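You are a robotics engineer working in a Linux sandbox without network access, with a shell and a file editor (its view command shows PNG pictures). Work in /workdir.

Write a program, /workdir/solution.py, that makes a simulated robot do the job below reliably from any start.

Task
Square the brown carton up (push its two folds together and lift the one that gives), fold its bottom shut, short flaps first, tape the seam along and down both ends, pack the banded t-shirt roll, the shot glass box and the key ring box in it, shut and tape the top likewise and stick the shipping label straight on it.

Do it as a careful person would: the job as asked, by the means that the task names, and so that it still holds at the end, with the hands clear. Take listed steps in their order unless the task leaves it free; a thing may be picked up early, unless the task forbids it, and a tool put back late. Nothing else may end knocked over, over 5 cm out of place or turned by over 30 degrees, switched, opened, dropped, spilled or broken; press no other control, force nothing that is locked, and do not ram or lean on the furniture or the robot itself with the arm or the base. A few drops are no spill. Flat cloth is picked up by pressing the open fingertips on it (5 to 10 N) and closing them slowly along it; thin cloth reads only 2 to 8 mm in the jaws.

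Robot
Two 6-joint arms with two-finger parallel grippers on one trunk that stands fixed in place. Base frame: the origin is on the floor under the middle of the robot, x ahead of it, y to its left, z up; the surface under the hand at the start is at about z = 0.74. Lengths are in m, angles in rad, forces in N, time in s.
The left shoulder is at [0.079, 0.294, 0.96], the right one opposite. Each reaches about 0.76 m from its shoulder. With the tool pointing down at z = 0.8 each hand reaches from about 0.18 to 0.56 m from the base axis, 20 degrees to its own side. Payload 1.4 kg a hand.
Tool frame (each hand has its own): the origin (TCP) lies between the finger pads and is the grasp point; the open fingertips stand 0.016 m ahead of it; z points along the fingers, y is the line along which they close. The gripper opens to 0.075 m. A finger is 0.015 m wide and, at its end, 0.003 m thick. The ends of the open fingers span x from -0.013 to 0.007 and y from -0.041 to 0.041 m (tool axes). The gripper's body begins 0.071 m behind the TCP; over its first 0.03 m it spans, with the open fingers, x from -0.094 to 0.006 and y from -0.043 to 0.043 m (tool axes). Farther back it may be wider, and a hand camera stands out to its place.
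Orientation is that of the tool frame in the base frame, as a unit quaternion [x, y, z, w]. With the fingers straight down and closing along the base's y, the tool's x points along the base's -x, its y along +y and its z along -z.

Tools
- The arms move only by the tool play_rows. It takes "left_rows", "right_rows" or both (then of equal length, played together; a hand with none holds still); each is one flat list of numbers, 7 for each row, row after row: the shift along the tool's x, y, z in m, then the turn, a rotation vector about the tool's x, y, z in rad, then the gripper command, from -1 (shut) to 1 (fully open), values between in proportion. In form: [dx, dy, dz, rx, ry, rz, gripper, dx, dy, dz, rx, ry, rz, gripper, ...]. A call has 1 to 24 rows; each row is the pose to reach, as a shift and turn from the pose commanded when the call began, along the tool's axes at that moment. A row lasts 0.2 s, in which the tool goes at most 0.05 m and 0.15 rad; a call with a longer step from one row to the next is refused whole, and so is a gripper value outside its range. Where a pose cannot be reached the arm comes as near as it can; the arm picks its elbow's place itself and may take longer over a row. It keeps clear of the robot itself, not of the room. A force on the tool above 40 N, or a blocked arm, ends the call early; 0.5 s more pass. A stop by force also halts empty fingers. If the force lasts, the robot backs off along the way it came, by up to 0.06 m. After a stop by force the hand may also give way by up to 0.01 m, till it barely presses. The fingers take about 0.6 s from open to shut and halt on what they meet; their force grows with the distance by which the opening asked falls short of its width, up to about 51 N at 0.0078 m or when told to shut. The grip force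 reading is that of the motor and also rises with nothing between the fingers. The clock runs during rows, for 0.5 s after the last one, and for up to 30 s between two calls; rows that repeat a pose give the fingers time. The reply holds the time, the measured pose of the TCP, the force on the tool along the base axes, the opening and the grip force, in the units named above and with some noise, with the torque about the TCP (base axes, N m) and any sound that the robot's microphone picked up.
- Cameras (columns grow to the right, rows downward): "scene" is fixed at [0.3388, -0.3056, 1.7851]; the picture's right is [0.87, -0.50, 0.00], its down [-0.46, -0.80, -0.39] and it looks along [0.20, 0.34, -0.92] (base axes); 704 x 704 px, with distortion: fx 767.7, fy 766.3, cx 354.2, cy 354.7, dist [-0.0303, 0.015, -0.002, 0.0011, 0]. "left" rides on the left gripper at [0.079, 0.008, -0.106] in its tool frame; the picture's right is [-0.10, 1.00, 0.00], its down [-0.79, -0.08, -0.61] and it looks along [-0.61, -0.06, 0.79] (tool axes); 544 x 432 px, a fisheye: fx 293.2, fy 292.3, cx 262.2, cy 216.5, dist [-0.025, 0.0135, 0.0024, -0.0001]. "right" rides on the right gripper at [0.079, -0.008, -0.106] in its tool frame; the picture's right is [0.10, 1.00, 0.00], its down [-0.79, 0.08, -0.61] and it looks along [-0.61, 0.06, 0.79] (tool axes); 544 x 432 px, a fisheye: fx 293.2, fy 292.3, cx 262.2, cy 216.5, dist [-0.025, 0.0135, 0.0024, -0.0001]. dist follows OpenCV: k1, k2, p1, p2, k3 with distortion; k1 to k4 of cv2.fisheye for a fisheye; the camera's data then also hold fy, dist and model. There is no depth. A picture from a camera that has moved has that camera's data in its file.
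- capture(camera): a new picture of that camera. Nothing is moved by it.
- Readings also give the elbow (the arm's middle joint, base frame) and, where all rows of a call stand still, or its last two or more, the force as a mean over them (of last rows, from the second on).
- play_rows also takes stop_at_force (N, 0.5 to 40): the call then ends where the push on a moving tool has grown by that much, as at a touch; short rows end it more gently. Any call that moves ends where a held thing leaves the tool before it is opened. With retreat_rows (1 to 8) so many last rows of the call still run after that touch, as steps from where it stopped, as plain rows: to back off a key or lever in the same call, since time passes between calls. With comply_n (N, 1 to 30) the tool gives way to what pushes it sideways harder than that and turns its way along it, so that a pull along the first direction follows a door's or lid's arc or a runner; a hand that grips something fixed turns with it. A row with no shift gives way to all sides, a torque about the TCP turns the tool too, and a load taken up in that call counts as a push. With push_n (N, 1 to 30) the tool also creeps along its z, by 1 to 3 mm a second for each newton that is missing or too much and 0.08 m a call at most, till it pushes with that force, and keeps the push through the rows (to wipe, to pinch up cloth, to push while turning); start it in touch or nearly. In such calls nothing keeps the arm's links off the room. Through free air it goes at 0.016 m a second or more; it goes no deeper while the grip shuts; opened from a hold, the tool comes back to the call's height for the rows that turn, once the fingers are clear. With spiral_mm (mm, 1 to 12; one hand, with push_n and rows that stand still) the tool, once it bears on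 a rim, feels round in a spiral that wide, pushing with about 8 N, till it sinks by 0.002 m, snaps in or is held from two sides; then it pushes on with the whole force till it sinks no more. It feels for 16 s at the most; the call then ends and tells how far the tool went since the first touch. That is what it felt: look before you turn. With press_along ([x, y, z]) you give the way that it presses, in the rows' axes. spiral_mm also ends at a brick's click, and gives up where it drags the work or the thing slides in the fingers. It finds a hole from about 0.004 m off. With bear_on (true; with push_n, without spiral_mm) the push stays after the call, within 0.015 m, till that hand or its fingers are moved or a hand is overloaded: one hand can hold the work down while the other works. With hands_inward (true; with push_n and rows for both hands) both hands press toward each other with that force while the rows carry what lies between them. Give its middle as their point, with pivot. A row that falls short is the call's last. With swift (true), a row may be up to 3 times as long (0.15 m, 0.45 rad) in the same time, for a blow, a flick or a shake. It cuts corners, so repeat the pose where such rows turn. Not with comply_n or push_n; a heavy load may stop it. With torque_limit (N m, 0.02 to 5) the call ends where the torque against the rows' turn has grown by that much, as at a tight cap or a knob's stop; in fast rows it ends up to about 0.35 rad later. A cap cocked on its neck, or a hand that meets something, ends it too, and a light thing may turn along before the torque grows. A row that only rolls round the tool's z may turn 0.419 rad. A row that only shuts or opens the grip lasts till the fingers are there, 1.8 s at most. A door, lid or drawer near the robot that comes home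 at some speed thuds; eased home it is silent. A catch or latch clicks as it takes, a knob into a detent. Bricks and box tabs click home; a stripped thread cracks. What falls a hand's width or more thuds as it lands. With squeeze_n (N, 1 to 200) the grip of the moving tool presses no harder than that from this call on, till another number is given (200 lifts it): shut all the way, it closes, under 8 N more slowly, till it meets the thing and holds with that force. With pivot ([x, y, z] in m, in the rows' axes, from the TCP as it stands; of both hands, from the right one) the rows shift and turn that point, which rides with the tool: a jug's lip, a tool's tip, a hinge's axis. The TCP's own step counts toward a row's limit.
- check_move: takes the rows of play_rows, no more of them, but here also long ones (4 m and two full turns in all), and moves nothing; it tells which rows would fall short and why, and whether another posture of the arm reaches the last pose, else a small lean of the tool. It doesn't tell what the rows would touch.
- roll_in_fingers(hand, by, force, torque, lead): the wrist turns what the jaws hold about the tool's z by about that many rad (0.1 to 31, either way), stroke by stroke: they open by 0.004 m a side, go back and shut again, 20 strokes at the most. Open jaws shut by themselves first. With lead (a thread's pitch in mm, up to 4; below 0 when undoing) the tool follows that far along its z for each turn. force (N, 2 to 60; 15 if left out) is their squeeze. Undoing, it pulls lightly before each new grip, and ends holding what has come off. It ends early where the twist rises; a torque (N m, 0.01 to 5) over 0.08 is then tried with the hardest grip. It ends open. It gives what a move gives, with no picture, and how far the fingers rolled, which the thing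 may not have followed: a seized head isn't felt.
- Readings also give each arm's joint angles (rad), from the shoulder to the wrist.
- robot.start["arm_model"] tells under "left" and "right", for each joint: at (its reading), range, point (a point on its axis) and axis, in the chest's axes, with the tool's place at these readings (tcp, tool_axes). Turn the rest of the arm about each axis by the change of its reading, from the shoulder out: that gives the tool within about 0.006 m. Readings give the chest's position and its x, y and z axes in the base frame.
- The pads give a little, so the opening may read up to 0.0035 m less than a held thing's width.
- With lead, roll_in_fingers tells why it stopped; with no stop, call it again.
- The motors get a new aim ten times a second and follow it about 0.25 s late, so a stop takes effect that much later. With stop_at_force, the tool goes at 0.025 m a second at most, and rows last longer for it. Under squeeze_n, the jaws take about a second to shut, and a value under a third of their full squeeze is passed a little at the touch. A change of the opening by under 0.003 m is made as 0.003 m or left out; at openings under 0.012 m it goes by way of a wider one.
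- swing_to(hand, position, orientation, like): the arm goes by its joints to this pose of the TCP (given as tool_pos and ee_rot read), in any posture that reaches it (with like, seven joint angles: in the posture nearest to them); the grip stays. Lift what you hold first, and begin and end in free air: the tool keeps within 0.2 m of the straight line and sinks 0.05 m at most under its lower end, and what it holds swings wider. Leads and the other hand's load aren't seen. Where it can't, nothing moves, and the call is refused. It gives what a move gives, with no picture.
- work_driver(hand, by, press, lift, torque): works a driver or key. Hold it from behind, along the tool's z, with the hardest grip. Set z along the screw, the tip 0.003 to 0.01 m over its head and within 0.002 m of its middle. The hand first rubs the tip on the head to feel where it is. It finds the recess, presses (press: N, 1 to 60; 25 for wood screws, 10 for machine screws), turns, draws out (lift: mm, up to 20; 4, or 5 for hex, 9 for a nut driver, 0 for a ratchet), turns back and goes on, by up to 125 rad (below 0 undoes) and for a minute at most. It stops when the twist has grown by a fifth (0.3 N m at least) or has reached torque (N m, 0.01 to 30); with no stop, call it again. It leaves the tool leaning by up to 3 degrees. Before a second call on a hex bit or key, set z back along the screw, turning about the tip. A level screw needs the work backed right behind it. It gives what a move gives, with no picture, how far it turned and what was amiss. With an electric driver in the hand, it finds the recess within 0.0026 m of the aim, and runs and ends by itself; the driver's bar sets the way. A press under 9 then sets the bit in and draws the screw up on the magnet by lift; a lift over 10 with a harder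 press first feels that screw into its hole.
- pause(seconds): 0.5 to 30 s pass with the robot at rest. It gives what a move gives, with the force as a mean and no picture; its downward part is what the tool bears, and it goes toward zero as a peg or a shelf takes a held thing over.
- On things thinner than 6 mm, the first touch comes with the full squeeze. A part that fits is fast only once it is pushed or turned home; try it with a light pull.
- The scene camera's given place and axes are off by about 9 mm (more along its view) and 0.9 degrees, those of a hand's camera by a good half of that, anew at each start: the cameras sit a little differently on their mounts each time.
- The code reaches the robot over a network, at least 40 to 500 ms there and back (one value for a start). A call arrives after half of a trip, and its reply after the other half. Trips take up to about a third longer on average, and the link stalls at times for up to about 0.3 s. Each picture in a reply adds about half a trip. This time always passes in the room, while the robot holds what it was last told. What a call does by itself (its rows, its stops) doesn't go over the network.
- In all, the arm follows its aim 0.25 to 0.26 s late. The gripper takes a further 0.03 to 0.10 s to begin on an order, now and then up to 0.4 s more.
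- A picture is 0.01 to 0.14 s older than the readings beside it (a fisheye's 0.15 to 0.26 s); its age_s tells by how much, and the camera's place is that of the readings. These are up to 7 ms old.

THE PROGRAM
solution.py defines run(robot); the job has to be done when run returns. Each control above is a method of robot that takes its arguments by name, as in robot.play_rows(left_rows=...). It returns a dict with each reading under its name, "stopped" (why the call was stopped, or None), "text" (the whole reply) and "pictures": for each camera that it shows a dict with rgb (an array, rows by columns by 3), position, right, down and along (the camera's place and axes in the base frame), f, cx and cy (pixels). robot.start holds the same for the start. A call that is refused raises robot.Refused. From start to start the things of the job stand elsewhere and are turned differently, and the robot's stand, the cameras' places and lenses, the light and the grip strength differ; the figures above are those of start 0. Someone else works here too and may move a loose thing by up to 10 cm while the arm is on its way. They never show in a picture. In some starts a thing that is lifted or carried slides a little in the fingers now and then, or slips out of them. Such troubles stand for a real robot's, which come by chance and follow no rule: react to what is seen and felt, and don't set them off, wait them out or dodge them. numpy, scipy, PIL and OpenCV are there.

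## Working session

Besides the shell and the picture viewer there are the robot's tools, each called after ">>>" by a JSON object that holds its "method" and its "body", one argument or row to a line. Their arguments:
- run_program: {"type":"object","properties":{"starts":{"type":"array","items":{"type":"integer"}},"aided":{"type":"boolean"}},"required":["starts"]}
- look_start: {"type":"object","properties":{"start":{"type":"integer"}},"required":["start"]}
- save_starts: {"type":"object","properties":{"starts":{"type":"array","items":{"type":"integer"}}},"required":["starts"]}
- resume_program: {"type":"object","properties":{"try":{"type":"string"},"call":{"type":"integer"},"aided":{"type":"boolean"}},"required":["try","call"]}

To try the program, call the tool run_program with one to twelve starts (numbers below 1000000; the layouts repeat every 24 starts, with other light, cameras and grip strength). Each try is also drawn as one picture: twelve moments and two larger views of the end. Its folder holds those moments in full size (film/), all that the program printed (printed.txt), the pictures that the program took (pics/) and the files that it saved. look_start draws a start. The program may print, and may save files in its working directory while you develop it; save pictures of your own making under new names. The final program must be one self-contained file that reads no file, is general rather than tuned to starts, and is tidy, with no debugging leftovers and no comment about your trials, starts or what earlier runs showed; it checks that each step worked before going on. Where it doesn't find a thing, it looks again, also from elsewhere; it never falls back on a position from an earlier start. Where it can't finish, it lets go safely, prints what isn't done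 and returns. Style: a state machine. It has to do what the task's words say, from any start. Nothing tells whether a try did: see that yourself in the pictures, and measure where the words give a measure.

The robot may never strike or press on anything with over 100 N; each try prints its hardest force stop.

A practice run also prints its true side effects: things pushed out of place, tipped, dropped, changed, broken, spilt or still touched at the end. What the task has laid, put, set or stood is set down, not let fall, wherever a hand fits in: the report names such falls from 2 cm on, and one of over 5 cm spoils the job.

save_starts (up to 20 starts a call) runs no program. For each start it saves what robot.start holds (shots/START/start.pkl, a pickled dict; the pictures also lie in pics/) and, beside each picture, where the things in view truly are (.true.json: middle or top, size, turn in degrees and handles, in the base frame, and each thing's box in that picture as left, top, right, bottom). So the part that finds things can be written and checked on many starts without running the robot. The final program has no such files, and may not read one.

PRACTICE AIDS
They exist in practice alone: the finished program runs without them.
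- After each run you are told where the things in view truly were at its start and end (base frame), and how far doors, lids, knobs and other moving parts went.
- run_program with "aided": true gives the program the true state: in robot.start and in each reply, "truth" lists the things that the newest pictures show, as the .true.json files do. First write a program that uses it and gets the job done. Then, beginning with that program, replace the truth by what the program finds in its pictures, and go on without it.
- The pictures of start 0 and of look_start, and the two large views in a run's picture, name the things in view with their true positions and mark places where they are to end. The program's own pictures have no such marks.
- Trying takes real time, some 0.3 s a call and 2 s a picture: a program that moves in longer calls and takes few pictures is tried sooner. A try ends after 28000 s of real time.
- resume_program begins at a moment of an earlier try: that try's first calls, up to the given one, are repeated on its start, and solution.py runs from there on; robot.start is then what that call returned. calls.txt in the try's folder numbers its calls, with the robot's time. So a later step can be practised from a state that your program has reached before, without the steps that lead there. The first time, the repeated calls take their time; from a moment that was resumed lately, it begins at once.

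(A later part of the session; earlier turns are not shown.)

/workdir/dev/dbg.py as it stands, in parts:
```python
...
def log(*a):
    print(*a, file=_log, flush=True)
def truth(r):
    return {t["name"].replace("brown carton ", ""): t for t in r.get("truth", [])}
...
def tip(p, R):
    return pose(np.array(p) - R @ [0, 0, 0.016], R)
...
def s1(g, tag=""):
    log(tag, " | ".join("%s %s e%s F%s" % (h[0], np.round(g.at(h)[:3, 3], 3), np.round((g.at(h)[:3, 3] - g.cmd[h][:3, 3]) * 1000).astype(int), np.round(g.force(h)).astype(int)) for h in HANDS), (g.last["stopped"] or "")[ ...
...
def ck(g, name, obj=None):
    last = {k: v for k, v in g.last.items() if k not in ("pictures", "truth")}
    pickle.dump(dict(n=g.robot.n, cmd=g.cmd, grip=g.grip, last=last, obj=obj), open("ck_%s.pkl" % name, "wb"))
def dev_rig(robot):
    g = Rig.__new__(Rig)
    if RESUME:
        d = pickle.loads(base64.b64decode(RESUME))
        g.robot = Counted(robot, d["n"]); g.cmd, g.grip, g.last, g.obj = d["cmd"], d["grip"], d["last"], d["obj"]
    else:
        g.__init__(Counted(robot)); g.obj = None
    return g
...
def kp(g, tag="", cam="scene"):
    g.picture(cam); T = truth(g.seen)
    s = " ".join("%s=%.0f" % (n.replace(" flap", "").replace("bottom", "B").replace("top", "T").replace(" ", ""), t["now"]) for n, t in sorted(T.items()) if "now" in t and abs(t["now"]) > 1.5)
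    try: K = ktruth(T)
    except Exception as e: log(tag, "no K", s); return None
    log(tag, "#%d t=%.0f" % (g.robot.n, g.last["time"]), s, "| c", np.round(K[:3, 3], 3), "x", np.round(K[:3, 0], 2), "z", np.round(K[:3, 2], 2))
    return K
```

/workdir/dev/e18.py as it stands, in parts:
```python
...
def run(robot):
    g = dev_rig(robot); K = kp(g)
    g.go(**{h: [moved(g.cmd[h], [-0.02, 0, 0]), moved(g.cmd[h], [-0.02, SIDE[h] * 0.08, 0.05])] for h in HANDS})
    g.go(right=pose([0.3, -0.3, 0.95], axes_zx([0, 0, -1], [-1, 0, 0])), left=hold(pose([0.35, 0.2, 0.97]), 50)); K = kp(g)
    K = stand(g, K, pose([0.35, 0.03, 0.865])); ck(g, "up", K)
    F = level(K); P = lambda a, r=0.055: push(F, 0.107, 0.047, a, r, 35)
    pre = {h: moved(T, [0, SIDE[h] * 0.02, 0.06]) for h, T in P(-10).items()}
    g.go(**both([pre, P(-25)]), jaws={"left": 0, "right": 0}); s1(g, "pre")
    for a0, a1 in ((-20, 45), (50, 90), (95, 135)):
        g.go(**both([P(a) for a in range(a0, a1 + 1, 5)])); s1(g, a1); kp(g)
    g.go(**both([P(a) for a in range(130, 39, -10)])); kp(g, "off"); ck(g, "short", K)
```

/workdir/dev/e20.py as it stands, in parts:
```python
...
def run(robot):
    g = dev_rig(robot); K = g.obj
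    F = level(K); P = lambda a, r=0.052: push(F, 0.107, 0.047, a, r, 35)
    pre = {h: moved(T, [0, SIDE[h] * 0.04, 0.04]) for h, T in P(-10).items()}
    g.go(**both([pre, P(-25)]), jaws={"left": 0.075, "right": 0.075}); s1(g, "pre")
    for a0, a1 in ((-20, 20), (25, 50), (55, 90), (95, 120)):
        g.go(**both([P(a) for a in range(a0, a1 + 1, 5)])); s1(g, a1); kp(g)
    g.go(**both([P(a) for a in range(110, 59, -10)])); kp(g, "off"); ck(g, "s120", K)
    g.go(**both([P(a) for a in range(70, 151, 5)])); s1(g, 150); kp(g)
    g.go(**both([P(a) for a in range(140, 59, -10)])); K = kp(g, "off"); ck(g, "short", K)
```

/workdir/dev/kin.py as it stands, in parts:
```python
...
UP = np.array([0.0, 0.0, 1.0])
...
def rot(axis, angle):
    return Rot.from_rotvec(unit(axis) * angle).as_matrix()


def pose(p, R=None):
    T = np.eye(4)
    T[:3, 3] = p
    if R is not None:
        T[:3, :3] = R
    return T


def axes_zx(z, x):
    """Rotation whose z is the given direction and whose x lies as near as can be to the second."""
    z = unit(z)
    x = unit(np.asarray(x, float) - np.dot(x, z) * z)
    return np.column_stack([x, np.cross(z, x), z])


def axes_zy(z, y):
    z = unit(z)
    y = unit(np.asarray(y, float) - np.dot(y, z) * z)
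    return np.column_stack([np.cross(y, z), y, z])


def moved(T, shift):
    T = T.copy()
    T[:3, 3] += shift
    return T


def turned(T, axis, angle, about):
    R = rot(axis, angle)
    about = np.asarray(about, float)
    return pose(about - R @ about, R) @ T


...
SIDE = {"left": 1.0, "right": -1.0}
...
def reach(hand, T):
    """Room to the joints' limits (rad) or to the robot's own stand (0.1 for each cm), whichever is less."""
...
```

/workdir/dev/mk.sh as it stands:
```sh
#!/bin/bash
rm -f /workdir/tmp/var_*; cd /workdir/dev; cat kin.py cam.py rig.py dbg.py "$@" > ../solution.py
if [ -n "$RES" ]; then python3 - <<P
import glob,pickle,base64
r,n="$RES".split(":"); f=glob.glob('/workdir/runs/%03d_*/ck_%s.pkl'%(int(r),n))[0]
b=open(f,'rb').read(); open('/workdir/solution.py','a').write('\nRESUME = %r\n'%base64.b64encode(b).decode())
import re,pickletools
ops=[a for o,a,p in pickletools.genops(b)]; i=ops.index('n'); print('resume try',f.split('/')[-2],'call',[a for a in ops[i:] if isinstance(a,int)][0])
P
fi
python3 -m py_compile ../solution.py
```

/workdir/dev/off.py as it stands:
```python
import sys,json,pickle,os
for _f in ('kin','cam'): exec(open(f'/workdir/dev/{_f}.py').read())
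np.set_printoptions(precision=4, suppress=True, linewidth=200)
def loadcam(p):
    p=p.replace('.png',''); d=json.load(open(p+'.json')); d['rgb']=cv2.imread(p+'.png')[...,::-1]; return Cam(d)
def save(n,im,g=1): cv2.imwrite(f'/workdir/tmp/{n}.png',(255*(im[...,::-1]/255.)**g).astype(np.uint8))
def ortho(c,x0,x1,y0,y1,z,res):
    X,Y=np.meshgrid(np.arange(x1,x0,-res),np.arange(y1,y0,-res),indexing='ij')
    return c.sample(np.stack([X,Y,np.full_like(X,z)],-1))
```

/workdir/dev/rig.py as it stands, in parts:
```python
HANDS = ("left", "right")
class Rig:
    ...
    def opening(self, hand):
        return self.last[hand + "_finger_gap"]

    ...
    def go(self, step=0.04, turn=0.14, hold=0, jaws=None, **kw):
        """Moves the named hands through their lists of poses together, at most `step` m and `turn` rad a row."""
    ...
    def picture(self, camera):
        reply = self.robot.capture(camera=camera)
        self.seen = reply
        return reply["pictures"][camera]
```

```bash
cd /workdir; dev/show
```

```text
/workdir/runs/035_start14/
pre l [0.351 0.175 0.972] e[-2  1  0] F[-4  1 -2] | r [ 0.341 -0.123  0.974] e[-2  0  3] F[1 0 1] 
20 l [0.349 0.141 0.973] e[-3  6 -3] F[0 3 2] | r [ 0.342 -0.09   0.972] e[-2 -5 -5] F[-1 -3  0] 
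 #76 t=157 backwall=106 leftB=5 leftwall=74 rightB=6 rightwall=74 | c [0.332 0.022 0.866] x [-0.15  0.99 -0.01] z [ 0.   -0.01 -1.  ]
50 l [0.35  0.114 0.963] e[-1  5  0] F[2 2 2] | r [ 0.347 -0.063  0.964] e[ 2 -4  2] F[-2 -5  3] 
 #78 t=160 backB=-2 backwall=136 frontB=-3 leftB=6 leftwall=44 rightB=6 rightwall=44 | c [0.31  0.021 0.866] x [-0.49  0.87 -0.03] z [-0.01 -0.04 -1.  ]
90 l [0.349 0.096 0.938] e[-1  6  7] F[1 5 7] | r [ 0.37  -0.049  0.944] e[ 24 -10  13] F[ 3 -6  6] 
 #80 t=163 backB=-5 backwall=152 frontB=-8 frontT=-3 leftB=10 leftwall=28 rightB=7 rightwall=28 | c [0.317 0.027 0.866] x [-0.51  0.86  0.  ] z [ 0.  0. -1.]
120 l [0.35  0.089 0.929] e[ 0 -2 25] F[ 1  6 12] | r [ 0.373 -0.048  0.927] e[27 -9 23] F[ 3 -7 10] 
 #82 t=166 backB=-6 backT=-2 backwall=156 frontB=-14 frontT=-5 leftB=15 leftwall=24 rightB=7 rightwall=24 | c [0.318 0.027 0.866] x [-0.52  0.85 -0.  ] z [ 0.  0. -1.]
off #84 t=168 backB=-4 backwall=145 frontB=-5 leftB=8 leftwall=35 rightB=6 rightwall=35 | c [0.317 0.03  0.877] x [-0.57  0.82 -0.04] z [ 0.1   0.01 -1.  ]
150 l [0.352 0.084 0.925] e[  1 -21  41] F[ 0  3 18] | r [ 0.377 -0.043  0.92 ] e[32 11 37] F[ 6 -4 13] 
 #86 t=173 backB=-2 backwall=163 frontB=-27 frontT=2 leftB=10 leftwall=17 rightB=3 rightwall=17 | c [0.327 0.034 0.867] x [-0.48  0.88  0.04] z [ 0.05  0.07 -1.  ]
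off #88 t=177 backB=-2 backwall=149 frontB=-12 leftB=7 leftwall=31 rightB=4 rightwall=31 | c [0.317 0.036 0.877] x [-0.53  0.85 -0.01] z [ 0.1   0.05 -0.99]
88 177.2 s capture
```

```bash
cd /workdir
python3 - <<'E'
s=open('dev/e20.py').read()
s=s.replace("K = g.obj","K = kp(g)").replace("pre, P(-25)","pre, P(0)").replace("((-20, 20), (25, 50), (55, 90), (95, 120))","((5, 50), (55, 90), (95, 120))")
open('dev/e20.py','w').write(s)
E
RES=34:short dev/mk.sh e20.py
```

```text
resume try 034_start14 call 107
```

>>> {"method": "resume_program", "body": {
  "try": "034_start14",
  "call": 107,
  "aided": true
}}

```text
start 14: the program ran to its end; ended at 220 s after 14 calls; force stops 0; side effects: none; picture: runs/036_start14/film.png
truly, at the start (base frame, m): banded t-shirt roll middle [0.453, 0.375, 0.76], turned 15.0 degrees; brown carton inside top [0.418, 0.173, 0.818], turned -88.0 degrees; shot glass box middle [0.525, -0.192, 0.762], turned -73.0 degrees; key ring box middle [0.381, -0.274, 0.753], turned 40.0 degrees; shipping label middle [0.641, -0.197, 0.815], turned -86.0 degrees; brown carton left bottom flap middle [0.377, 0.202, 0.748], turned to 0.0 degrees (shut 90.0, open 0.0); brown carton front bottom flap middle [0.374, 0.172, 0.742], turned to 0.0 degrees (shut 90.0, open 0.0); brown carton left wall middle [0.462, 0.205, 0.748], turned to 2.0 degrees (shut 90.0, open 0.0); silicone wrap middle [0.472, -0.398, 0.772], turned -90.0 degrees; silicone wrap middle [0.472, -0.315, 0.772], turned -90.0 degrees; brown carton back bottom flap middle [0.38, 0.022, 0.751], turned to 0.0 degrees (shut 90.0, open 0.0); brown carton left top flap middle [0.547, 0.208, 0.748], turned to 0.0 degrees (shut 90.0, open 0.0); brown carton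 front top flap middle [0.552, 0.178, 0.742], turned to 0.0 degrees (shut 90.0, open 0.0); brown carton right bottom flap middle [0.385, -0.008, 0.744], turned to -0.0 degrees (shut 90.0, open 0.0); brown carton back wall middle [0.468, 0.025, 0.751], turned to 178.0 degrees (shut 90.0, open 0.0); silicone wrap middle [0.555, -0.398, 0.772], turned -90.0 degrees
truly, at the end (base frame, m): brown carton middle [0.278, 0.015, 0.866], turned -82.0 degrees; banded t-shirt roll middle [0.27, 0.389, 0.76], turned 0.0 degrees; brown carton inside top [0.353, 0.027, 0.911], turned -82.0 degrees; shot glass box middle [0.253, -0.342, 0.762], turned -179.0 degrees; key ring box middle [0.248, -0.418, 0.753], turned 1.0 degrees; shipping label middle [0.641, -0.197, 0.815], turned -86.0 degrees; brown carton left bottom flap middle [0.342, 0.094, 0.928], turned to 67.6 degrees (shut 90.0, open 0.0); brown carton right bottom flap middle [0.366, -0.047, 0.926], turned to 70.2 degrees (shut 90.0, open 0.0); brown carton right wall middle [0.37, -0.082, 0.866], turned to 87.3 degrees (shut 90.0, open 0.0); brown carton left wall middle [0.338, 0.129, 0.866], turned to 87.3 degrees (shut 90.0, open 0.0); brown carton front bottom flap middle [0.277, 0.015, 0.955], turned to -1.5 degrees (shut 90.0, open 0.0); brown carton back bottom flap middle [0.431, 0.031, 0.955], turned to -1.4 degrees (shut 90.0, open 0.0); brown carton back wall middle [0.43, 0.031, 0.866], turned to 92.7 degrees (shut 90.0, open 0.0); brown carton right top flap middle [0.37, -0.082, 0.782], turned to -0.0 degrees (shut 90.0, open 0.0); brown carton left top flap middle [0.338, 0.129, 0.782], turned to 0.0 degrees (shut 90.0, open 0.0); brown carton front top flap middle [0.278, 0.015, 0.778], turned to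 0.3 degrees (shut 90.0, open 0.0)
truly, parts that move: brown carton left bottom flap turns from 90 (shut) to 0 (open) degrees: 0 at the start, 0 to 124.9 on the way, 67.6 at the end; brown carton front bottom flap turns from 90 (shut) to 0 (open) degrees: 0 at the start, -3.4 to 0.1 on the way, -1.5 at the end; brown carton left wall turns from 90 (shut) to 0 (open) degrees: 2 at the start, 2 to 87.4 on the way, 87.3 at the end; brown carton back bottom flap turns from 90 (shut) to 0 (open) degrees: 0 at the start, -3.2 to 0.3 on the way, -1.4 at the end; brown carton left top flap turns from 90 (shut) to 0 (open) degrees: 0 at the start, 0 to 0 on the way, 0 at the end; brown carton front top flap turns from 90 (shut) to 0 (open) degrees: 0 at the start, -0.6 to 1.4 on the way, 0.3 at the end; brown carton right bottom flap turns from 90 (shut) to 0 (open) degrees: -0 at the start, -0 to 129.8 on the way, 70.2 at the end; brown carton back wall turns from 90 (shut) to 0 (open) degrees: 178 at the start, 92.6 to 178 on the way, 92.7 at the end
```

```bash
cd /workdir; dev/show
```

```text
/workdir/runs/036_start14/
 #108 t=195 backwall=96 leftB=22 leftwall=84 rightB=22 rightwall=84 | c [0.354 0.021 0.866] x [-0.05  1.   -0.  ] z [-0. -0. -1.]
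pre l [0.346 0.15  0.978] e[-1  1  0] F[3 0 3] | r [ 0.362 -0.105  0.98 ] e[1 2 1] F[1 0 2] 
50 l [0.346 0.112 0.965] e[-3  8  2] F[1 3 3] | r [ 0.357 -0.068  0.967] e[-2 -5  4] F[ 0 -2  3] 
 #111 t=202 backB=-2 backwall=96 frontB=-2 leftB=38 leftwall=84 rightB=37 rightwall=84 | c [0.353 0.02  0.866] x [-0.12  0.99  0.  ] z [-0.  0. -1.]
90 l [0.351 0.097 0.941] e[ 0 12 11] F[0 6 7] | r [ 0.356 -0.049  0.944] e[-2 -6 13] F[ 1 -4  7] 
 #113 t=205 backB=-2 backwall=93 frontB=-2 leftB=73 leftwall=87 rightB=73 rightwall=87 | c [0.355 0.024 0.866] x [-0.14  0.99  0.  ] z [-0.  0. -1.]
120 l [0.358 0.08  0.914] e[ 7 -6 11] F[0 0 3] | r [ 0.364 -0.036  0.92 ] e[ 6  9 16] F[0 0 6] 
 #115 t=208 backwall=93 leftB=103 leftwall=87 rightB=106 rightwall=87 | c [0.355 0.024 0.866] x [-0.14  0.99 -0.  ] z [ 0. -0. -1.]
off #117 t=210 backwall=93 leftB=60 leftwall=87 rightB=61 rightwall=87 | c [0.354 0.024 0.866] x [-0.14  0.99  0.  ] z [-0.  0. -1.]
150 l [0.355 0.089 0.894] e[  5 -12  10] F[ 3 -4  3] | r [ 0.361 -0.043  0.896] e[ 2 16 12] F[0 2 4] 
 #119 t=216 backwall=93 leftB=125 leftwall=87 rightB=130 rightwall=87 | c [0.355 0.023 0.866] x [-0.14  0.99 -0.  ] z [ 0. -0. -1.]
off #121 t=219 backwall=93 leftB=68 leftwall=87 rightB=70 rightwall=87 | c [0.354 0.024 0.866] x [-0.14  0.99  0.  ] z [-0.  0. -1.]
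121 219.3 s capture
```

```bash
cd /workdir
cat dev/e5.py | head -30; cat > tmp/gs.py <<'E'
exec(open('dev/off.py').read())
ROLLER = np.array([0.234, -0.033, 0.0])
def G(p, psi, a):
    t = np.array([np.cos(np.radians(psi)), np.sin(np.radians(psi)), 0])
    a = np.radians(a); xg = -t * np.cos(a) - UP * np.sin(a); yg = -t * np.sin(a) + UP * np.cos(a)
    R = np.column_stack([xg, yg, np.cross(xg, yg)]); return pose(np.array(p) - R @ ROLLER, R)
def HGf(b,flip=-1,x=0.04):
    b=np.radians(b); return pose([x, 0, -0.004], axes_zx([np.sin(b), 0, -np.cos(b)], [flip, 0, 0]))
if __name__=='__main__':
  for top in (0.918,0.848):
    res=[]
    for b,flip in ((0,-1),(20,-1),(40,-1),(55,-1),(0,1),(20,1),(40,1)):
      HG=HGf(b,flip); best=[]
      for psi in range(-180,180,15):
        t=np.array([np.cos(np.radians(psi)), np.sin(np.radians(psi)), 0])
        for x in (0.32,0.38,0.44,0.5):
          for y in (-0.08,0,0.08,0.16):
            c=np.array([x,y,top]); r=9
            for s,z,a in ((-0.12,-0.05,100),(0.12,-0.05,35),(-0.115,0.015,100),(0.12,0.01,45),(-0.09,0.012,60),(0.12,-0.05,65)):
                r=min(r,reach('left',G(c+t*s+[0,0,z],psi,a)@HG))
                if r<-0.1: break
            best.append((round(float(r),2),psi,x,y))
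      best.sort(reverse=True); print(top,b,flip,best[:6])
E
python3 tmp/gs.py
```

```text
ROLLER = np.array([0.234, -0.033, 0.0])
b = np.radians(40)
HG = pose([0.04, 0, -0.004], axes_zx([np.sin(b), 0, -np.cos(b)], [-1, 0, 0]))
def gun(p, psi, a):
    t = np.array([np.cos(np.radians(psi)), np.sin(np.radians(psi)), 0])
    a = np.radians(a); xg = -t * np.cos(a) - UP * np.sin(a); yg = -t * np.sin(a) + UP * np.cos(a)
    R = np.column_stack([xg, yg, np.cross(xg, yg)]); return pose(np.array(p) - R @ ROLLER, R) @ HG
def show(g, tag):
    T = g.at("left") @ inv(HG)
    log(tag, "roller", apply(T, ROLLER), "a %.0f" % np.degrees(np.arcsin(-T[2, 0])), "zg", T[:3, 2]); s1(g)
    g.picture("scene"); TT = truth(g.seen)
    t = TT.get("red tape gun"); log("    pic", g.robot.n, t and (t["centre"], t["yaw"], t["tilt"], t["foot_top_z"]), [t for t in g.seen["truth"] if "tape" in t["name"] and "gun" not in t["name"]], TT.get("inside", {}).get("top"))
def run(robot):
    g = dev_rig(robot)
    G = pose([0.465, 0.237, 0.769], rot(UP, np.radians(4))) @ HG
    R = tip([0.42, -0.15, 0.752], axes_zx([0.0, 0.5, -1], [-1, 0, 0]))
    g.go(left=[moved(G, [-0.03, 0, 0.1]), G], right=[moved(R, [0, 0, 0.1]), moved(R, [0, 0, 0.02])], jaws={"right": 0})
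    g.go(jaws={"left": 0}, right=moved(R, [0, 0, -0.02]), hold=5, step=0.01)
    g.go(left=moved(G, [-0.04, 0, 0.17]))
    A, B = np.array([0.54, -0.03, 0]), np.array([0.455, 0.055, 0])
    g.go(left=gun(A + [0, 0, 0.88], 135, 50)); show(g, "air"); ck(g, "air")
    g.go(left=gun(A + [0, 0, 0.74], 135, 50), step=0.015); show(g, "down"); ck(g, "down")
    g.go(left=gun(A + [0, 0, 0.71], 135, 50), step=0.015); show(g, "down2"); ck(g, "down2")
    g.go(left=gun(B + [0, 0, 0.71], 135, 50), step=0.01); show(g, "drag"); ck(g, "drag")
    g.go(left=gun(B + [0, 0, 0.84], 135, 50), step=0.01); show(g, "lift")
    g.go(left=gun(B + [0, 0, 0.90], 135, 50), step=0.01); show(g, "lift")
0.918 0 -1 [(-0.35, 0, 0.32, 0.16), (-0.38, -15, 0.32, 0.08), (-0.39, 0, 0.38, 0.16), (-0.4, -15, 0.32, 0.16), (-0.45, -30, 0.32, 0.08), (-0.46, -15, 0.38, 0.08)]
0.918 20 -1 [(-0.12, 0, 0.44, 0.08), (-0.13, 120, 0.44, 0.16), (-0.14, 90, 0.32, 0.08), (-0.17, 90, 0.32, 0), (-0.22, 105, 0.38, 0.16), (-0.23, -45, 0.38, -0.08)]
0.918 40 -1 [(-0.1, 90, 0.38, 0.08), (-0.11, 0, 0.32, 0.16), (-0.12, 105, 0.44, 0.16), (-0.12, -45, 0.44, -0.08), (-0.12, -45, 0.32, 0), (-0.13, 75, 0.32, 0)]
0.918 55 -1 [(-0.11, 90, 0.32, 0.16), (-0.11, 0, 0.32, 0.16), (-0.11, -30, 0.32, 0.08), (-0.12, 90, 0.32, 0.08), (-0.13, -45, 0.44, 0), (-0.14, 90, 0.38, 0.16)]
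0.918 0 1 [(0.75, 45, 0.5, -0.08), (0.71, 60, 0.5, 0.08), (0.71, 45, 0.5, 0), (0.68, 60, 0.5, 0), (0.68, 60, 0.5, -0.08), (0.66, 45, 0.44, -0.08)]
0.918 20 1 [(0.61, 75, 0.44, 0.08), (0.6, 60, 0.44, 0), (0.58, 90, 0.44, 0.16), (0.58, 75, 0.5, 0.08), (0.57, 60, 0.5, 0), (0.54, 90, 0.5, 0.16)]
0.918 40 1 [(0.37, 75, 0.44, 0.16), (0.36, 60, 0.38, 0.08), (0.35, 75, 0.38, 0.16), (0.22, 75, 0.32, 0.16), (0.18, 60, 0.32, 0.08), (0.05, 90, 0.38, 0.16)]
0.848 0 -1 [(-0.16, -15, 0.38, 0.08), (-0.16, -30, 0.32, 0.08), (-0.19, -15, 0.38, 0.16), (-0.19, -30, 0.32, 0), (-0.2, 0, 0.44, 0.16), (-0.21, -30, 0.32, 0.16)]
0.848 20 -1 [(-0.12, 0, 0.44, 0.08), (-0.13, -30, 0.44, 0.08), (-0.14, 90, 0.32, 0.08), (-0.14, -30, 0.32, 0.16), (-0.18, -45, 0.38, 0), (-0.18, -45, 0.32, 0.08)]
0.848 40 -1 [(-0.1, 90, 0.38, 0.08), (-0.12, 105, 0.44, 0.16), (-0.12, -60, 0.38, -0.08), (-0.13, 105, 0.44, 0.08), (-0.13, 75, 0.32, 0), (-0.13, 15, 0.5, 0.16)]
0.848 55 -1 [(-0.11, 90, 0.32, 0.16), (-0.11, 0, 0.32, 0.16), (-0.11, -45, 0.44, 0.16), (-0.11, -60, 0.38, 0.08), (-0.12, -75, 0.32, 0), (-0.14, 90, 0.38, 0.16)]
0.848 0 1 [(0.65, 45, 0.5, -0.08), (0.55, 45, 0.44, -0.08), (0.51, 45, 0.5, 0), (0.5, 60, 0.5, 0.08), (0.5, 30, 0.44, -0.08), (0.47, 45, 0.44, 0)]
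0.848 20 1 [(0.68, 90, 0.5, 0.16), (0.66, 75, 0.5, 0.08), (0.62, 60, 0.5, 0), (0.61, 75, 0.44, 0.08), (0.6, 60, 0.44, 0), (0.57, 45, 0.44, -0.08)]
0.848 40 1 [(0.43, 60, 0.38, 0), (0.41, 75, 0.38, 0.08), (0.39, 75, 0.5, 0.16), (0.38, 90, 0.44, 0.16), (0.37, 90, 0.38, 0.16), (0.37, 75, 0.44, 0.16)]
```

```bash
cd /workdir
cat >> dev/dbg.py <<'E'
def pick(h, f, grid):
    """best parameters for a family of pose lists"""
    r, p = max(((min(reach(h, T) for T in f(*p)), p) for p in grid), key=lambda t: t[0]); log("   pick", h, round(r, 2), p); return p
def both(seq): return {h: [s[h] for s in seq] for h in HANDS}
def rad(a): return np.radians(a)
def heading(a): return np.array([np.cos(rad(a)), np.sin(rad(a)), 0.0])
def seam(K, near=60):
    """level frame at the carton's centre, x along the seam"""
    a = np.degrees(np.arctan2(K[1, 0], K[0, 0])); a = (a - near + 90) % 180 - 90 + near
    return pose(K[:3, 3], rot(UP, rad(a)))
E
cat > dev/e21.py <<'E'
import itertools
def run(robot):
    g = dev_rig(robot); F = seam(g.obj); S = pose([0.42, -0.03, 0.866], rot(UP, rad(55)))
    g.go(**{h: moved(g.cmd[h], [0, SIDE[h] * 0.08, 0.06]) for h in HANDS})
    def grip(lean, s, up=0): return pose([0.02, 0.077, 0.105 + up], axes_zy([-np.sin(rad(lean)), 0, -np.cos(rad(lean))], [0, s, 0]))
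    p = pick("left", lambda *p: [F @ grip(*p, 0.05), F @ grip(*p), S @ grip(*p), S @ grip(*p, 0.05)], itertools.product((0, 15, 30), (1, -1)))
    g.go(left=[F @ grip(*p, 0.05), F @ grip(*p)], jaws={"left": 0.05}); g.go(jaws={"left": 0}, hold=4)
    g.go(left=S @ grip(*p, 0.004), turn=0.08, step=0.02); g.go(jaws={"left": 0.04}, hold=3); g.go(left=S @ grip(*p, 0.05)); F = seam(kp(g, "turned")); ck(g, "turned", F)
    def push(h, a, lean, side, roll, r=0.05):
        s = SIDE[h]; a = rad(a)
        R = axes_zx([side, -s * lean, -1], heading(roll))
        return F @ tip([0, s * (0.0767 - r * np.sin(a) + 0.012 * np.cos(a)), 0.051 + r * np.cos(a) + 0.004 * np.sin(a)], R)
    P = {}
    for h in HANDS:
        P[h] = pick(h, lambda *p: [moved(push(h, -20, *p), [0, 0, 0.04]), push(h, -20, *p), push(h, 120, *p)], itertools.product((0.7,), (-0.3, 0, 0.3, 0.6), range(0, 360, 90)))
    Q = lambda a: {h: push(h, a, *P[h]) for h in HANDS}
    g.go(**both([{h: moved(T, F[:3, 1] * SIDE[h] * 0.03 + [0, 0, 0.04]) for h, T in Q(-20).items()}, Q(-20)]), jaws={"left": 0, "right": 0}); s1(g, "pre")
    for a0, a1 in ((-15, 40), (45, 90), (95, 130)):
        g.go(**both([Q(a) for a in range(a0, a1 + 1, 5)])); s1(g, a1); kp(g)
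    g.go(**both([Q(a) for a in range(120, 39, -10)])); F = seam(kp(g, "off")); ck(g, "long", F)
E
RES=36:short dev/mk.sh e21.py
```

```text
resume try 036_start14 call 121
```

>>> {"method": "resume_program", "body": {
  "try": "036_start14",
  "call": 121,
  "aided": true
}}

```text
start 14: the program ran to its end; ended at 243 s after 16 calls; force stops 0; side effects: carton front bottom is still touched; picture: runs/037_start14/film.png
truly, at the start (base frame, m): banded t-shirt roll middle [0.453, 0.375, 0.76], turned 15.0 degrees; brown carton inside top [0.418, 0.173, 0.818], turned -88.0 degrees; shot glass box middle [0.525, -0.192, 0.762], turned -73.0 degrees; key ring box middle [0.381, -0.274, 0.753], turned 40.0 degrees; shipping label middle [0.641, -0.197, 0.815], turned -86.0 degrees; brown carton left bottom flap middle [0.377, 0.202, 0.748], turned to 0.0 degrees (shut 90.0, open 0.0); brown carton front bottom flap middle [0.374, 0.172, 0.742], turned to 0.0 degrees (shut 90.0, open 0.0); brown carton left wall middle [0.462, 0.205, 0.748], turned to 2.0 degrees (shut 90.0, open 0.0); silicone wrap middle [0.472, -0.398, 0.772], turned -90.0 degrees; silicone wrap middle [0.472, -0.315, 0.772], turned -90.0 degrees; brown carton back bottom flap middle [0.38, 0.022, 0.751], turned to 0.0 degrees (shut 90.0, open 0.0); brown carton left top flap middle [0.547, 0.208, 0.748], turned to 0.0 degrees (shut 90.0, open 0.0); brown carton front top flap middle [0.552, 0.178, 0.742], turned to 0.0 degrees (shut 90.0, open 0.0); brown carton right bottom flap middle [0.385, -0.008, 0.744], turned to -0.0 degrees (shut 90.0, open 0.0); brown carton back wall middle [0.468, 0.025, 0.751], turned to 178.0 degrees (shut 90.0, open 0.0); silicone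 wrap middle [0.555, -0.398, 0.772], turned -90.0 degrees
truly, at the end (base frame, m): brown carton middle [0.38, -0.039, 0.872], turned -47.0 degrees; banded t-shirt roll middle [0.27, 0.389, 0.76], turned 0.0 degrees; brown carton inside top [0.434, 0.015, 0.916], turned -47.0 degrees; shot glass box middle [0.253, -0.342, 0.762], turned -179.0 degrees; key ring box middle [0.248, -0.418, 0.753], turned 1.0 degrees; shipping label middle [0.641, -0.197, 0.815], turned -86.0 degrees; brown carton front bottom flap middle [0.38, -0.032, 0.96], turned to 7.6 degrees (shut 90.0, open 0.0); brown carton right bottom flap middle [0.482, -0.036, 0.935], turned to 70.2 degrees (shut 90.0, open 0.0); brown carton left bottom flap middle [0.385, 0.068, 0.929], turned to 67.9 degrees (shut 90.0, open 0.0); brown carton right wall middle [0.508, -0.065, 0.877], turned to 90.0 degrees (shut 90.0, open 0.0); brown carton back bottom flap middle [0.49, 0.07, 0.96], turned to -1.4 degrees (shut 90.0, open 0.0); brown carton left wall middle [0.363, 0.092, 0.866], turned to 90.1 degrees (shut 90.0, open 0.0); brown carton back wall middle [0.492, 0.066, 0.871], turned to 89.9 degrees (shut 90.0, open 0.0); brown carton right top flap middle [0.511, -0.068, 0.792], turned to -0.0 degrees (shut 90.0, open 0.0); brown carton front top flap middle [0.383, -0.043, 0.783], turned to 0.4 degrees (shut 90.0, open 0.0); brown carton left top flap middle [0.366, 0.088, 0.781], turned to 0.0 degrees (shut 90.0, open 0.0)
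truly, parts that move: brown carton left bottom flap turns from 90 (shut) to 0 (open) degrees: 0 at the start, 0 to 124.9 on the way, 67.9 at the end; brown carton front bottom flap turns from 90 (shut) to 0 (open) degrees: 0 at the start, -3.3 to 7.6 on the way, 7.6 at the end; brown carton left wall turns from 90 (shut) to 0 (open) degrees: 2 at the start, 2 to 90.1 on the way, 90.1 at the end; brown carton back bottom flap turns from 90 (shut) to 0 (open) degrees: 0 at the start, -2.3 to 0 on the way, -1.4 at the end; brown carton left top flap turns from 90 (shut) to 0 (open) degrees: 0 at the start, 0 to 0 on the way, 0 at the end; brown carton front top flap turns from 90 (shut) to 0 (open) degrees: 0 at the start, -0.6 to 1 on the way, 0.4 at the end; brown carton right bottom flap turns from 90 (shut) to 0 (open) degrees: -0 at the start, -0 to 129.8 on the way, 70.2 at the end; brown carton back wall turns from 90 (shut) to 0 (open) degrees: 178 at the start, 89.9 to 178 on the way, 89.9 at the end
```

```bash
cd /workdir; dev/show
```

```text
/workdir/runs/037_start14/
   pick left -0.13 (30, -1)
!!REACH left -0.13 [ 0.6079  0.6005  0.8742  1.6685  1.0472 -1.5742] [0.3684 0.0305 1.021 ]
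   >> left hand out of reach, approached as far as the arm can: row 2 (row 2: joint 4 at its end (1 is at the shoulder); short by 0.02 m and 0.0 rad)
turned #128 t=232 backwall=93 leftB=67 leftwall=87 rightB=70 rightwall=87 | c [ 0.418 -0.037  0.866] x [0.58 0.82 0.  ] z [-0.  0. -1.]
   pick left 0.8 (0.7, -0.3, 90)
   pick right -0.42 (0.7, 0.6, 270)
!!REACH right -0.48 [ 0.1669  1.0321  0.2402  1.9411  0.8288 -2.5386] [ 0.5304 -0.1255  1.0146]
   >> right hand out of reach, approached as far as the arm can: row 8 (row 8: joint 6 at its end (1 is at the shoulder); short by 0.003 m and 0.017 rad)
pre l [0.33  0.044 1.012] e[0 0 0] F[ 2 -1  1] | r [ 0.468 -0.125  1.015] e[0 0 0] F[-10  -2  -5] 
!!REACH right -0.41 [ 0.2208  0.7253  0.9488  1.4897  0.8263 -2.4654] [ 0.5028 -0.1059  0.9763]
   >> right hand out of reach, approached as far as the arm can: row 1 (row 1: joint 6 at its end (1 is at the shoulder); short by 0.012 m and 0.087 rad)
40 l [0.332 0.036 1.009] e[0 0 0] F[ 5 -2  3] | r [ 0.469 -0.124  1.015] e[0 0 0] F[1 0 2] 
 #131 t=236 backwall=91 frontB=5 leftB=68 leftwall=89 rightB=70 rightwall=89 | c [0.403 0.029 0.886] x [-0.53  0.83 -0.18] z [ 0.06 -0.18 -0.98]
!!REACH right -0.28 [ 0.314   0.5318  1.2982  1.2481  0.8282 -2.3388] [ 0.4609 -0.0761  0.9672]
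   >> right hand out of reach, approached as far as the arm can: row 1 (row 1: joint 6 at its end (1 is at the shoulder); short by 0.013 m and 0.07 rad)
90 l [0.342 0.027 1.006] e[0 0 0] F[-3  2  0] | r [ 0.47  -0.122  1.01 ] e[0 0 0] F[ 8 -1  4] 
 #133 t=238 backwall=90 frontB=7 leftB=68 leftwall=90 rightB=70 rightwall=90 | c [0.412 0.027 0.886] x [-0.61  0.77 -0.2 ] z [ 0.1  -0.18 -0.98]
!!REACH right -0.23 [ 0.3524  0.5199  1.5881  0.9349  0.8313 -2.2869] [ 0.4452 -0.065   0.8999]
   >> right hand out of reach, approached as far as the arm can: row 1 (row 1: joint 6 at its end (1 is at the shoulder); short by 0.021 m and 0.087 rad)
130 l [0.362 0.011 0.998] e[0 0 0] F[ 2  0 10] | r [ 0.465 -0.113  1.001] e[0 0 0] F[10 -1  3] 
 #135 t=240 backwall=90 frontB=8 leftB=68 leftwall=90 rightB=70 rightwall=90 | c [0.427 0.022 0.88 ] x [-0.67  0.73 -0.14] z [ 0.09 -0.11 -0.99]
!!REACH right -0.29 [ 0.3064  0.5443  1.2682  1.2725  0.8277 -2.3492] [ 0.4641 -0.0784  0.9699]
   >> right hand out of reach, approached as far as the arm can: row 1 (row 1: joint 6 at its end (1 is at the shoulder); short by 0.024 m and 0.087 rad)
off #137 t=242 backwall=90 frontB=8 leftB=68 leftwall=90 rightB=70 rightwall=90 | c [0.436 0.013 0.872] x [-0.68  0.73 -0.05] z [ 0.03 -0.04 -1.  ]
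137 242.4 s capture
```

```bash
cd /workdir; cat > tmp/gs2.py <<'E'
exec(open('tmp/gs.py').read().split("if __name")[0])
import itertools
def tip(p,R): return pose(np.array(p)-R@[0,0,0.016],R)
def stroke(c,psi,b):
    t = np.array([np.cos(np.radians(psi)), np.sin(np.radians(psi)), 0]); HG=HGf(b,1)
    return min(reach('left',G(np.array([*c,top])+t*s+[0,0,z],psi,a)@HG) for top in (0.918,0.848) for s,z,a in ((-0.14,-0.05,105),(0.12,-0.06,30),(-0.115,0.03,100),(0.14,0.03,45),(0.12,-0.05,70)))
def push(F,h,a,lean,side,roll,r=0.05,dz=0):
    s=SIDE[h]; a=np.radians(a); R=axes_zx([side,-s*lean,-1],[np.cos(np.radians(roll)),np.sin(np.radians(roll)),0])
    return F@tip([0,s*(0.0767-r*np.sin(a)+0.012*np.cos(a)),0.051+dz+r*np.cos(a)+0.004*np.sin(a)],R)
def longs(c,psi):
    F=pose([*c,0.866],rot(UP,np.radians(psi))); o=[]
    for h in SIDE:
        o.append(max((round(float(min(reach(h,push(F,h,a,lean,side,roll,dz=dz)) for a,dz in ((-25,0.035),(120,0)))),2),lean,side,roll) for lean in (0.45,) for side in (0,0.4,0.8) for roll in (180,180-45*SIDE[h],180-90*SIDE[h])))
    return o
for psi in (0,15,30,45):
    for c in ((0.38,-0.08),(0.38,0),(0.38,0.08),(0.44,-0.08),(0.44,0),(0.44,0.08)):
        print(psi,c,' '.join('%5.2f'%stroke(c,psi,b) for b in (-30,-15,0,15)),longs(c,psi))
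E
python3 tmp/gs2.py
```

```text
0 (0.38, -0.08) -0.98 -0.39 -0.74 -1.75 [(1.02, 0.45, 0.8, 90.0), (0.73, 0.45, 0.8, 225.0)]
0 (0.38, 0) -1.45 -0.72 -0.48 -1.94 [(0.94, 0.45, 0.8, 135.0), (0.94, 0.45, 0.8, 225.0)]
0 (0.38, 0.08) -2.13 -1.78 -0.34 -2.32 [(0.73, 0.45, 0.8, 135.0), (1.02, 0.45, 0.8, 270.0)]
0 (0.44, -0.08) -0.93 -0.96 -1.39 -2.45 [(1.03, 0.45, 0.8, 90.0), (0.93, 0.45, 0.8, 225.0)]
0 (0.44, 0) -1.33 -0.74 -1.15 -2.75 [(1.0, 0.45, 0.8, 180), (1.0, 0.45, 0.8, 180)]
0 (0.44, 0.08) -1.89 -1.37 -1.02 -3.05 [(0.93, 0.45, 0.8, 135.0), (1.03, 0.45, 0.8, 270.0)]
15 (0.38, -0.08) -0.71 -0.22 -0.08 -0.73 [(0.87, 0.45, 0.8, 180), (0.79, 0.45, 0.8, 180)]
15 (0.38, 0) -1.05 -0.43 -0.08 -0.73 [(0.92, 0.45, 0.8, 90.0), (0.93, 0.45, 0.8, 225.0)]
15 (0.38, 0.08) -1.65 -0.84 -0.21 -1.09 [(0.77, 0.45, 0.8, 135.0), (0.99, 0.45, 0.8, 225.0)]
15 (0.44, -0.08) -0.66 -0.18 -0.60 -1.39 [(0.94, 0.45, 0.8, 180), (0.88, 0.45, 0.8, 225.0)]
15 (0.44, 0) -0.96 -0.38 -0.44 -1.40 [(0.99, 0.45, 0.8, 180), (0.94, 0.45, 0.8, 225.0)]
15 (0.44, 0.08) -1.39 -0.66 -0.40 -1.73 [(0.95, 0.45, 0.8, 135.0), (0.94, 0.45, 0.8, 225.0)]
30 (0.38, -0.08) -0.50 -0.10 -0.14 -0.13 [(0.65, 0.45, 0.4, 180), (0.75, 0.45, 0.8, 225.0)]
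30 (0.38, 0) -0.77 -0.27 -0.14 -0.13 [(0.71, 0.45, 0.8, 135.0), (0.86, 0.45, 0.8, 225.0)]
30 (0.38, 0.08) -1.15 -0.49 -0.17 -0.16 [(0.78, 0.45, 0.8, 90.0), (0.91, 0.45, 0.8, 225.0)]
30 (0.44, -0.08) -0.45 -0.03  0.27 -0.42 [(0.67, 0.45, 0.8, 135.0), (0.7, 0.45, 0.8, 225.0)]
30 (0.44, 0) -0.70 -0.21  0.32 -0.41 [(0.81, 0.45, 0.8, 90.0), (0.79, 0.45, 0.8, 225.0)]
30 (0.44, 0.08) -1.01 -0.41  0.21 -0.61 [(0.9, 0.45, 0.8, 90.0), (0.81, 0.45, 0.8, 225.0)]
45 (0.38, -0.08) -0.44 -0.03 -0.07 -0.02 [(0.55, 0.45, 0, 135.0), (0.53, 0.45, 0.8, 225.0)]
45 (0.38, 0) -0.58 -0.13 -0.08 -0.04 [(0.58, 0.45, 0, 180), (0.67, 0.45, 0.8, 225.0)]
45 (0.38, 0.08) -0.85 -0.33 -0.11 -0.06 [(0.59, 0.45, 0.4, 180), (0.73, 0.45, 0.8, 225.0)]
45 (0.44, -0.08) -0.28  0.12  0.43  0.49 [(0.58, 0.45, 0, 180), (0.42, 0.45, 0.8, 225.0)]
45 (0.44, 0) -0.50 -0.07  0.40  0.45 [(0.58, 0.45, 0.4, 180), (0.53, 0.45, 0.8, 225.0)]
45 (0.44, 0.08) -0.74 -0.25  0.34  0.31 [(0.68, 0.45, 0.8, 135.0), (0.36, 0.45, 0.8, 225.0)]
```

```bash
cd /workdir; cat > dev/e22.py <<'E'
ROLLER = np.array([0.234, -0.033, 0.0])
def HGf(b, flip, x=0.04):
    return pose([x, 0, -0.004], axes_zx([np.sin(rad(b)), 0, -np.cos(rad(b))], [flip, 0, 0]))
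def run(robot):
    g = dev_rig(robot); F = g.obj
    def push(h, a, r=0.05):
        s = SIDE[h]; a = rad(a)
        R = axes_zx([0.5 if s > 0 else 0.8, -s * 0.45, -1], heading(180 - 45 * s))
        return F @ tip([0, s * (0.0767 - r * np.sin(a) + 0.012 * np.cos(a)), 0.051 + r * np.cos(a) + 0.004 * np.sin(a)], R)
    Q = lambda a: {h: push(h, a) for h in HANDS}
    g.go(**both([{h: moved(T, F[:3, 1] * SIDE[h] * 0.03 + [0, 0, 0.05]) for h, T in Q(-20).items()}, Q(-20)]), jaws={"left": 0, "right": 0}); s1(g, "pre"); kp(g)
    for a0, a1 in ((-15, 40), (45, 90), (95, 135)):
        g.go(**both([Q(a) for a in range(a0, a1 + 1, 5)])); s1(g, a1); kp(g)
    g.go(**both([Q(a) for a in range(120, 29, -10)])); g.go(**{h: moved(g.cmd[h], F[:3, 1] * SIDE[h] * 0.08 + [0, 0, 0.04]) for h in HANDS}); F = seam(kp(g, "off")); ck(g, "long", F)
    G = pose([0.465, 0.237, 0.769], rot(UP, rad(4))); G2 = pose([0.39, 0.235, 0.769], rot(UP, rad(68)))
    A, B = HGf(0, -1, 0.045), HGf(0, 1, 0.04); up = lambda T, z: moved(T, [0, 0, z])
    g.go(left=[up(G @ A, 0.15), up(G @ A, 0.05), G @ A], jaws={"left": 0.06}); g.go(jaws={"left": 0}, hold=5)
    g.go(left=[up(G @ A, 0.05), up(G2 @ A, 0.05), G2 @ A], step=0.02, turn=0.08); s1(g, "gun down"); g.go(jaws={"left": 0.06}, hold=3)
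    g.go(left=[up(G2 @ A, 0.08), up(turned(G2 @ A, UP, -1.6, G2[:3, 3]), 0.08), up(G2 @ B, 0.08)])
    g.picture("scene"); t = truth(g.seen).get("red tape gun"); log(t)
    g.go(left=G2 @ B); g.go(jaws={"left": 0}, hold=5); log(g.opening("left"))
    g.go(left=up(G2 @ B, 0.15), step=0.02); s1(g, "lifted"); g.picture("scene"); log(truth(g.seen).get("red tape gun")); ck(g, "gun", F)
E
RES=37:turned dev/mk.sh e22.py
```

```text
resume try 037_start14 call 128
```

>>> {"method": "resume_program", "body": {
  "try": "037_start14",
  "call": 128,
  "aided": true
}}

```text
start 14: the program ran to its end; ended at 279 s after 22 calls; force stops 2, the hardest at 48 N; side effects: carton is still touched; carton front bottom is still touched; picture: runs/038_start14/film.png
truly, at the start (base frame, m): banded t-shirt roll middle [0.453, 0.375, 0.76], turned 15.0 degrees; brown carton inside top [0.418, 0.173, 0.818], turned -88.0 degrees; shot glass box middle [0.525, -0.192, 0.762], turned -73.0 degrees; key ring box middle [0.381, -0.274, 0.753], turned 40.0 degrees; shipping label middle [0.641, -0.197, 0.815], turned -86.0 degrees; brown carton left bottom flap middle [0.377, 0.202, 0.748], turned to 0.0 degrees (shut 90.0, open 0.0); brown carton front bottom flap middle [0.374, 0.172, 0.742], turned to 0.0 degrees (shut 90.0, open 0.0); brown carton left wall middle [0.462, 0.205, 0.748], turned to 2.0 degrees (shut 90.0, open 0.0); silicone wrap middle [0.472, -0.398, 0.772], turned -90.0 degrees; silicone wrap middle [0.472, -0.315, 0.772], turned -90.0 degrees; brown carton back bottom flap middle [0.38, 0.022, 0.751], turned to 0.0 degrees (shut 90.0, open 0.0); brown carton left top flap middle [0.547, 0.208, 0.748], turned to 0.0 degrees (shut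 90.0, open 0.0); brown carton front top flap middle [0.552, 0.178, 0.742], turned to 0.0 degrees (shut 90.0, open 0.0); brown carton right bottom flap middle [0.385, -0.008, 0.744], turned to -0.0 degrees (shut 90.0, open 0.0); brown carton back wall middle [0.468, 0.025, 0.751], turned to 178.0 degrees (shut 90.0, open 0.0); silicone wrap middle [0.555, -0.398, 0.772], turned -90.0 degrees
truly, at the end (base frame, m): brown carton middle [0.455, 0.297, 0.878], turned -98.0 degrees; banded t-shirt roll middle [0.27, 0.389, 0.76], turned 0.0 degrees; brown carton inside top [0.487, 0.257, 0.951], turned -98.0 degrees; shot glass box middle [0.253, -0.342, 0.762], turned -179.0 degrees; key ring box middle [0.248, -0.418, 0.753], turned 1.0 degrees; shipping label middle [0.641, -0.197, 0.815], turned -86.0 degrees; brown carton front bottom flap middle [0.403, 0.272, 0.945], turned to 5.4 degrees (shut 90.0, open 0.0); brown carton right bottom flap middle [0.463, 0.182, 0.935], turned to 55.3 degrees (shut 90.0, open 0.0); brown carton left bottom flap middle [0.485, 0.315, 0.994], turned to 67.3 degrees (shut 90.0, open 0.0); brown carton right wall middle [0.501, 0.173, 0.871], turned to 89.3 degrees (shut 90.0, open 0.0); brown carton front top flap middle [0.51, 0.322, 0.813], turned to 0.0 degrees (shut 90.0, open 0.0); brown carton left wall middle [0.528, 0.363, 0.965], turned to 89.3 degrees (shut 90.0, open 0.0); brown carton back bottom flap middle [0.519, 0.215, 1.023], turned to -1.4 degrees (shut 90.0, open 0.0); brown carton back wall middle [0.574, 0.24, 0.957], turned to 90.7 degrees (shut 90.0, open 0.0); brown carton right top flap middle [0.554, 0.197, 0.809], turned to 1.2 degrees (shut 90.0, open 0.0); brown carton left top flap middle [0.581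, 0.387, 0.902], turned to 0.4 degrees (shut 90.0, open 0.0)
truly, parts that move: brown carton left bottom flap turns from 90 (shut) to 0 (open) degrees: 0 at the start, 0 to 67.8 on the way, 67.3 at the end; brown carton front bottom flap turns from 90 (shut) to 0 (open) degrees: 0 at the start, -56.2 to 8 on the way, 5.4 at the end; brown carton left wall turns from 90 (shut) to 0 (open) degrees: 2 at the start, 2 to 91.1 on the way, 89.3 at the end; brown carton back bottom flap turns from 90 (shut) to 0 (open) degrees: 0 at the start, -1.6 to 0 on the way, -1.4 at the end; brown carton left top flap turns from 90 (shut) to 0 (open) degrees: 0 at the start, -4.5 to 2.8 on the way, 0.4 at the end; brown carton front top flap turns from 90 (shut) to 0 (open) degrees: 0 at the start, -15.7 to 18.4 on the way, 0 at the end; brown carton right bottom flap turns from 90 (shut) to 0 (open) degrees: -0 at the start, -0 to 80.1 on the way, 55.3 at the end; brown carton back wall turns from 90 (shut) to 0 (open) degrees: 178 at the start, 88.9 to 178 on the way, 90.7 at the end
```

```bash
cd /workdir; dev/show
```

```text
/workdir/runs/038_start14/
pre l [0.322 0.022 0.998] e[-1  0 21] F[0 0 9] | r [ 0.503 -0.11   0.974] e[ 1 -1 -1] F[9 1 3] 
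 #130 t=237 backwall=91 frontB=4 frontT=3 leftB=67 leftwall=89 rightB=70 rightwall=89 | c [0.326 0.086 0.874] x [-0.98 -0.16 -0.06] z [ 0.06  0.03 -1.  ]
40 l [ 0.354 -0.005  0.99 ] e[-11   2  19] F[-5  2  6] | r [ 0.459 -0.076  0.968] e[-1  2 -2] F[-1  0 -1] 
 #132 t=241 backwall=90 frontB=7 frontT=7 leftB=68 leftwall=90 rightB=70 rightwall=90 | c [0.348 0.066 0.874] x [-0.99 -0.16 -0.  ] z [-0.02  0.12 -0.99]
   >> left hand out of reach, approached as far as the arm can: row 6 (row 6: the arm would meet the other arm; short by 0.003 m and 0.0 rad)
90 l [ 0.367 -0.017  0.986] e[0 0 0] F[-6  3 10] | r [ 0.444 -0.065  0.949] e[0 0 0] F[4 1 0] 
 #134 t=244 backwall=90 frontB=7 frontT=15 leftB=68 leftwall=90 rightB=70 rightwall=90 | c [0.361 0.055 0.871] x [-0.99 -0.15  0.  ] z [-0.02  0.13 -0.99]
   >> left hand out of reach, approached as far as the arm can: row 1 (row 1: the arm would meet the other arm; short by 0.031 m and 0.017 rad)
   >> right hand out of reach, approached as far as the arm can: row 1 (row 1: the arm would meet the other arm; short by 0.01 m and 0.0 rad)
135 l [ 0.367 -0.017  0.986] e[0 0 0] F[-7  2 11] | r [ 0.444 -0.066  0.949] e[0 0 0] F[3 0 1] 
 #136 t=246 backwall=90 frontB=7 frontT=15 leftB=68 leftwall=90 rightB=70 rightwall=90 | c [0.361 0.055 0.871] x [-0.99 -0.15  0.  ] z [-0.02  0.13 -0.99]
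   >> left hand out of reach, approached as far as the arm can: row 1 (row 1: the arm would meet the other arm; short by 0.014 m and 0.0 rad)
   >> right hand out of reach, approached as far as the arm can: row 1 (row 1: the arm would meet the other arm; short by 0.019 m and 0.0 rad)
off #139 t=249 backwall=92 frontB=2 frontT=2 leftB=68 leftwall=88 rightB=70 rightwall=88 | c [0.344 0.087 0.868] x [-0.98 -0.2  -0.01] z [ 0.01  0.   -1.  ]
!!REACH left -0.13 [0.1145 1.1288 0.3496 1.6633 1.5708 0.1843] [0.5099 0.2401 0.915 ]
   >> stops so far: 1, the hardest at 48 N
   >> stopped in row 12 (left hand): the force on the tool passed its limit at 48 N (the readings are from after the stop); the commanded pose is now the measured one
   >> stops so far: 1, the hardest at 48 N
   >> stops so far: 2, the hardest at 48 N
   >> stopped in row 22 (left hand): the force on the tool passed its limit at 45 N (the readings are from after the stop); the commanded pose is now the measured one
gun down l [0.496 0.274 0.911] e[0 0 0] F[-3  2  4] | r [ 0.505 -0.11   0.99 ] e[-5  2  3] F[-1  0  0] stopped in row 22 (left hand): the force on the tool passed its limit at 45 N (t
   >> stops so far: 2, the hardest at 48 N
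   >> stops so far: 3, the hardest at 48 N
   >> stopped in row 14 (left hand): the arm was blocked; the commanded pose is now the measured one
None
   >> stops so far: 4, the hardest at 48 N
   >> stopped in row 5 (left hand): the arm was blocked (hand on something outside); the commanded pose is now the measured one
   >> stops so far: 4, the hardest at 48 N
0.0331
   >> stops so far: 4, the hardest at 48 N
lifted l [0.407 0.274 0.914] e[ 2  2 -1] F[1 0 2] | r [ 0.505 -0.11   0.99 ] e[-6  3  3] F[0 0 1] 
None
150 278.9 s capture
```

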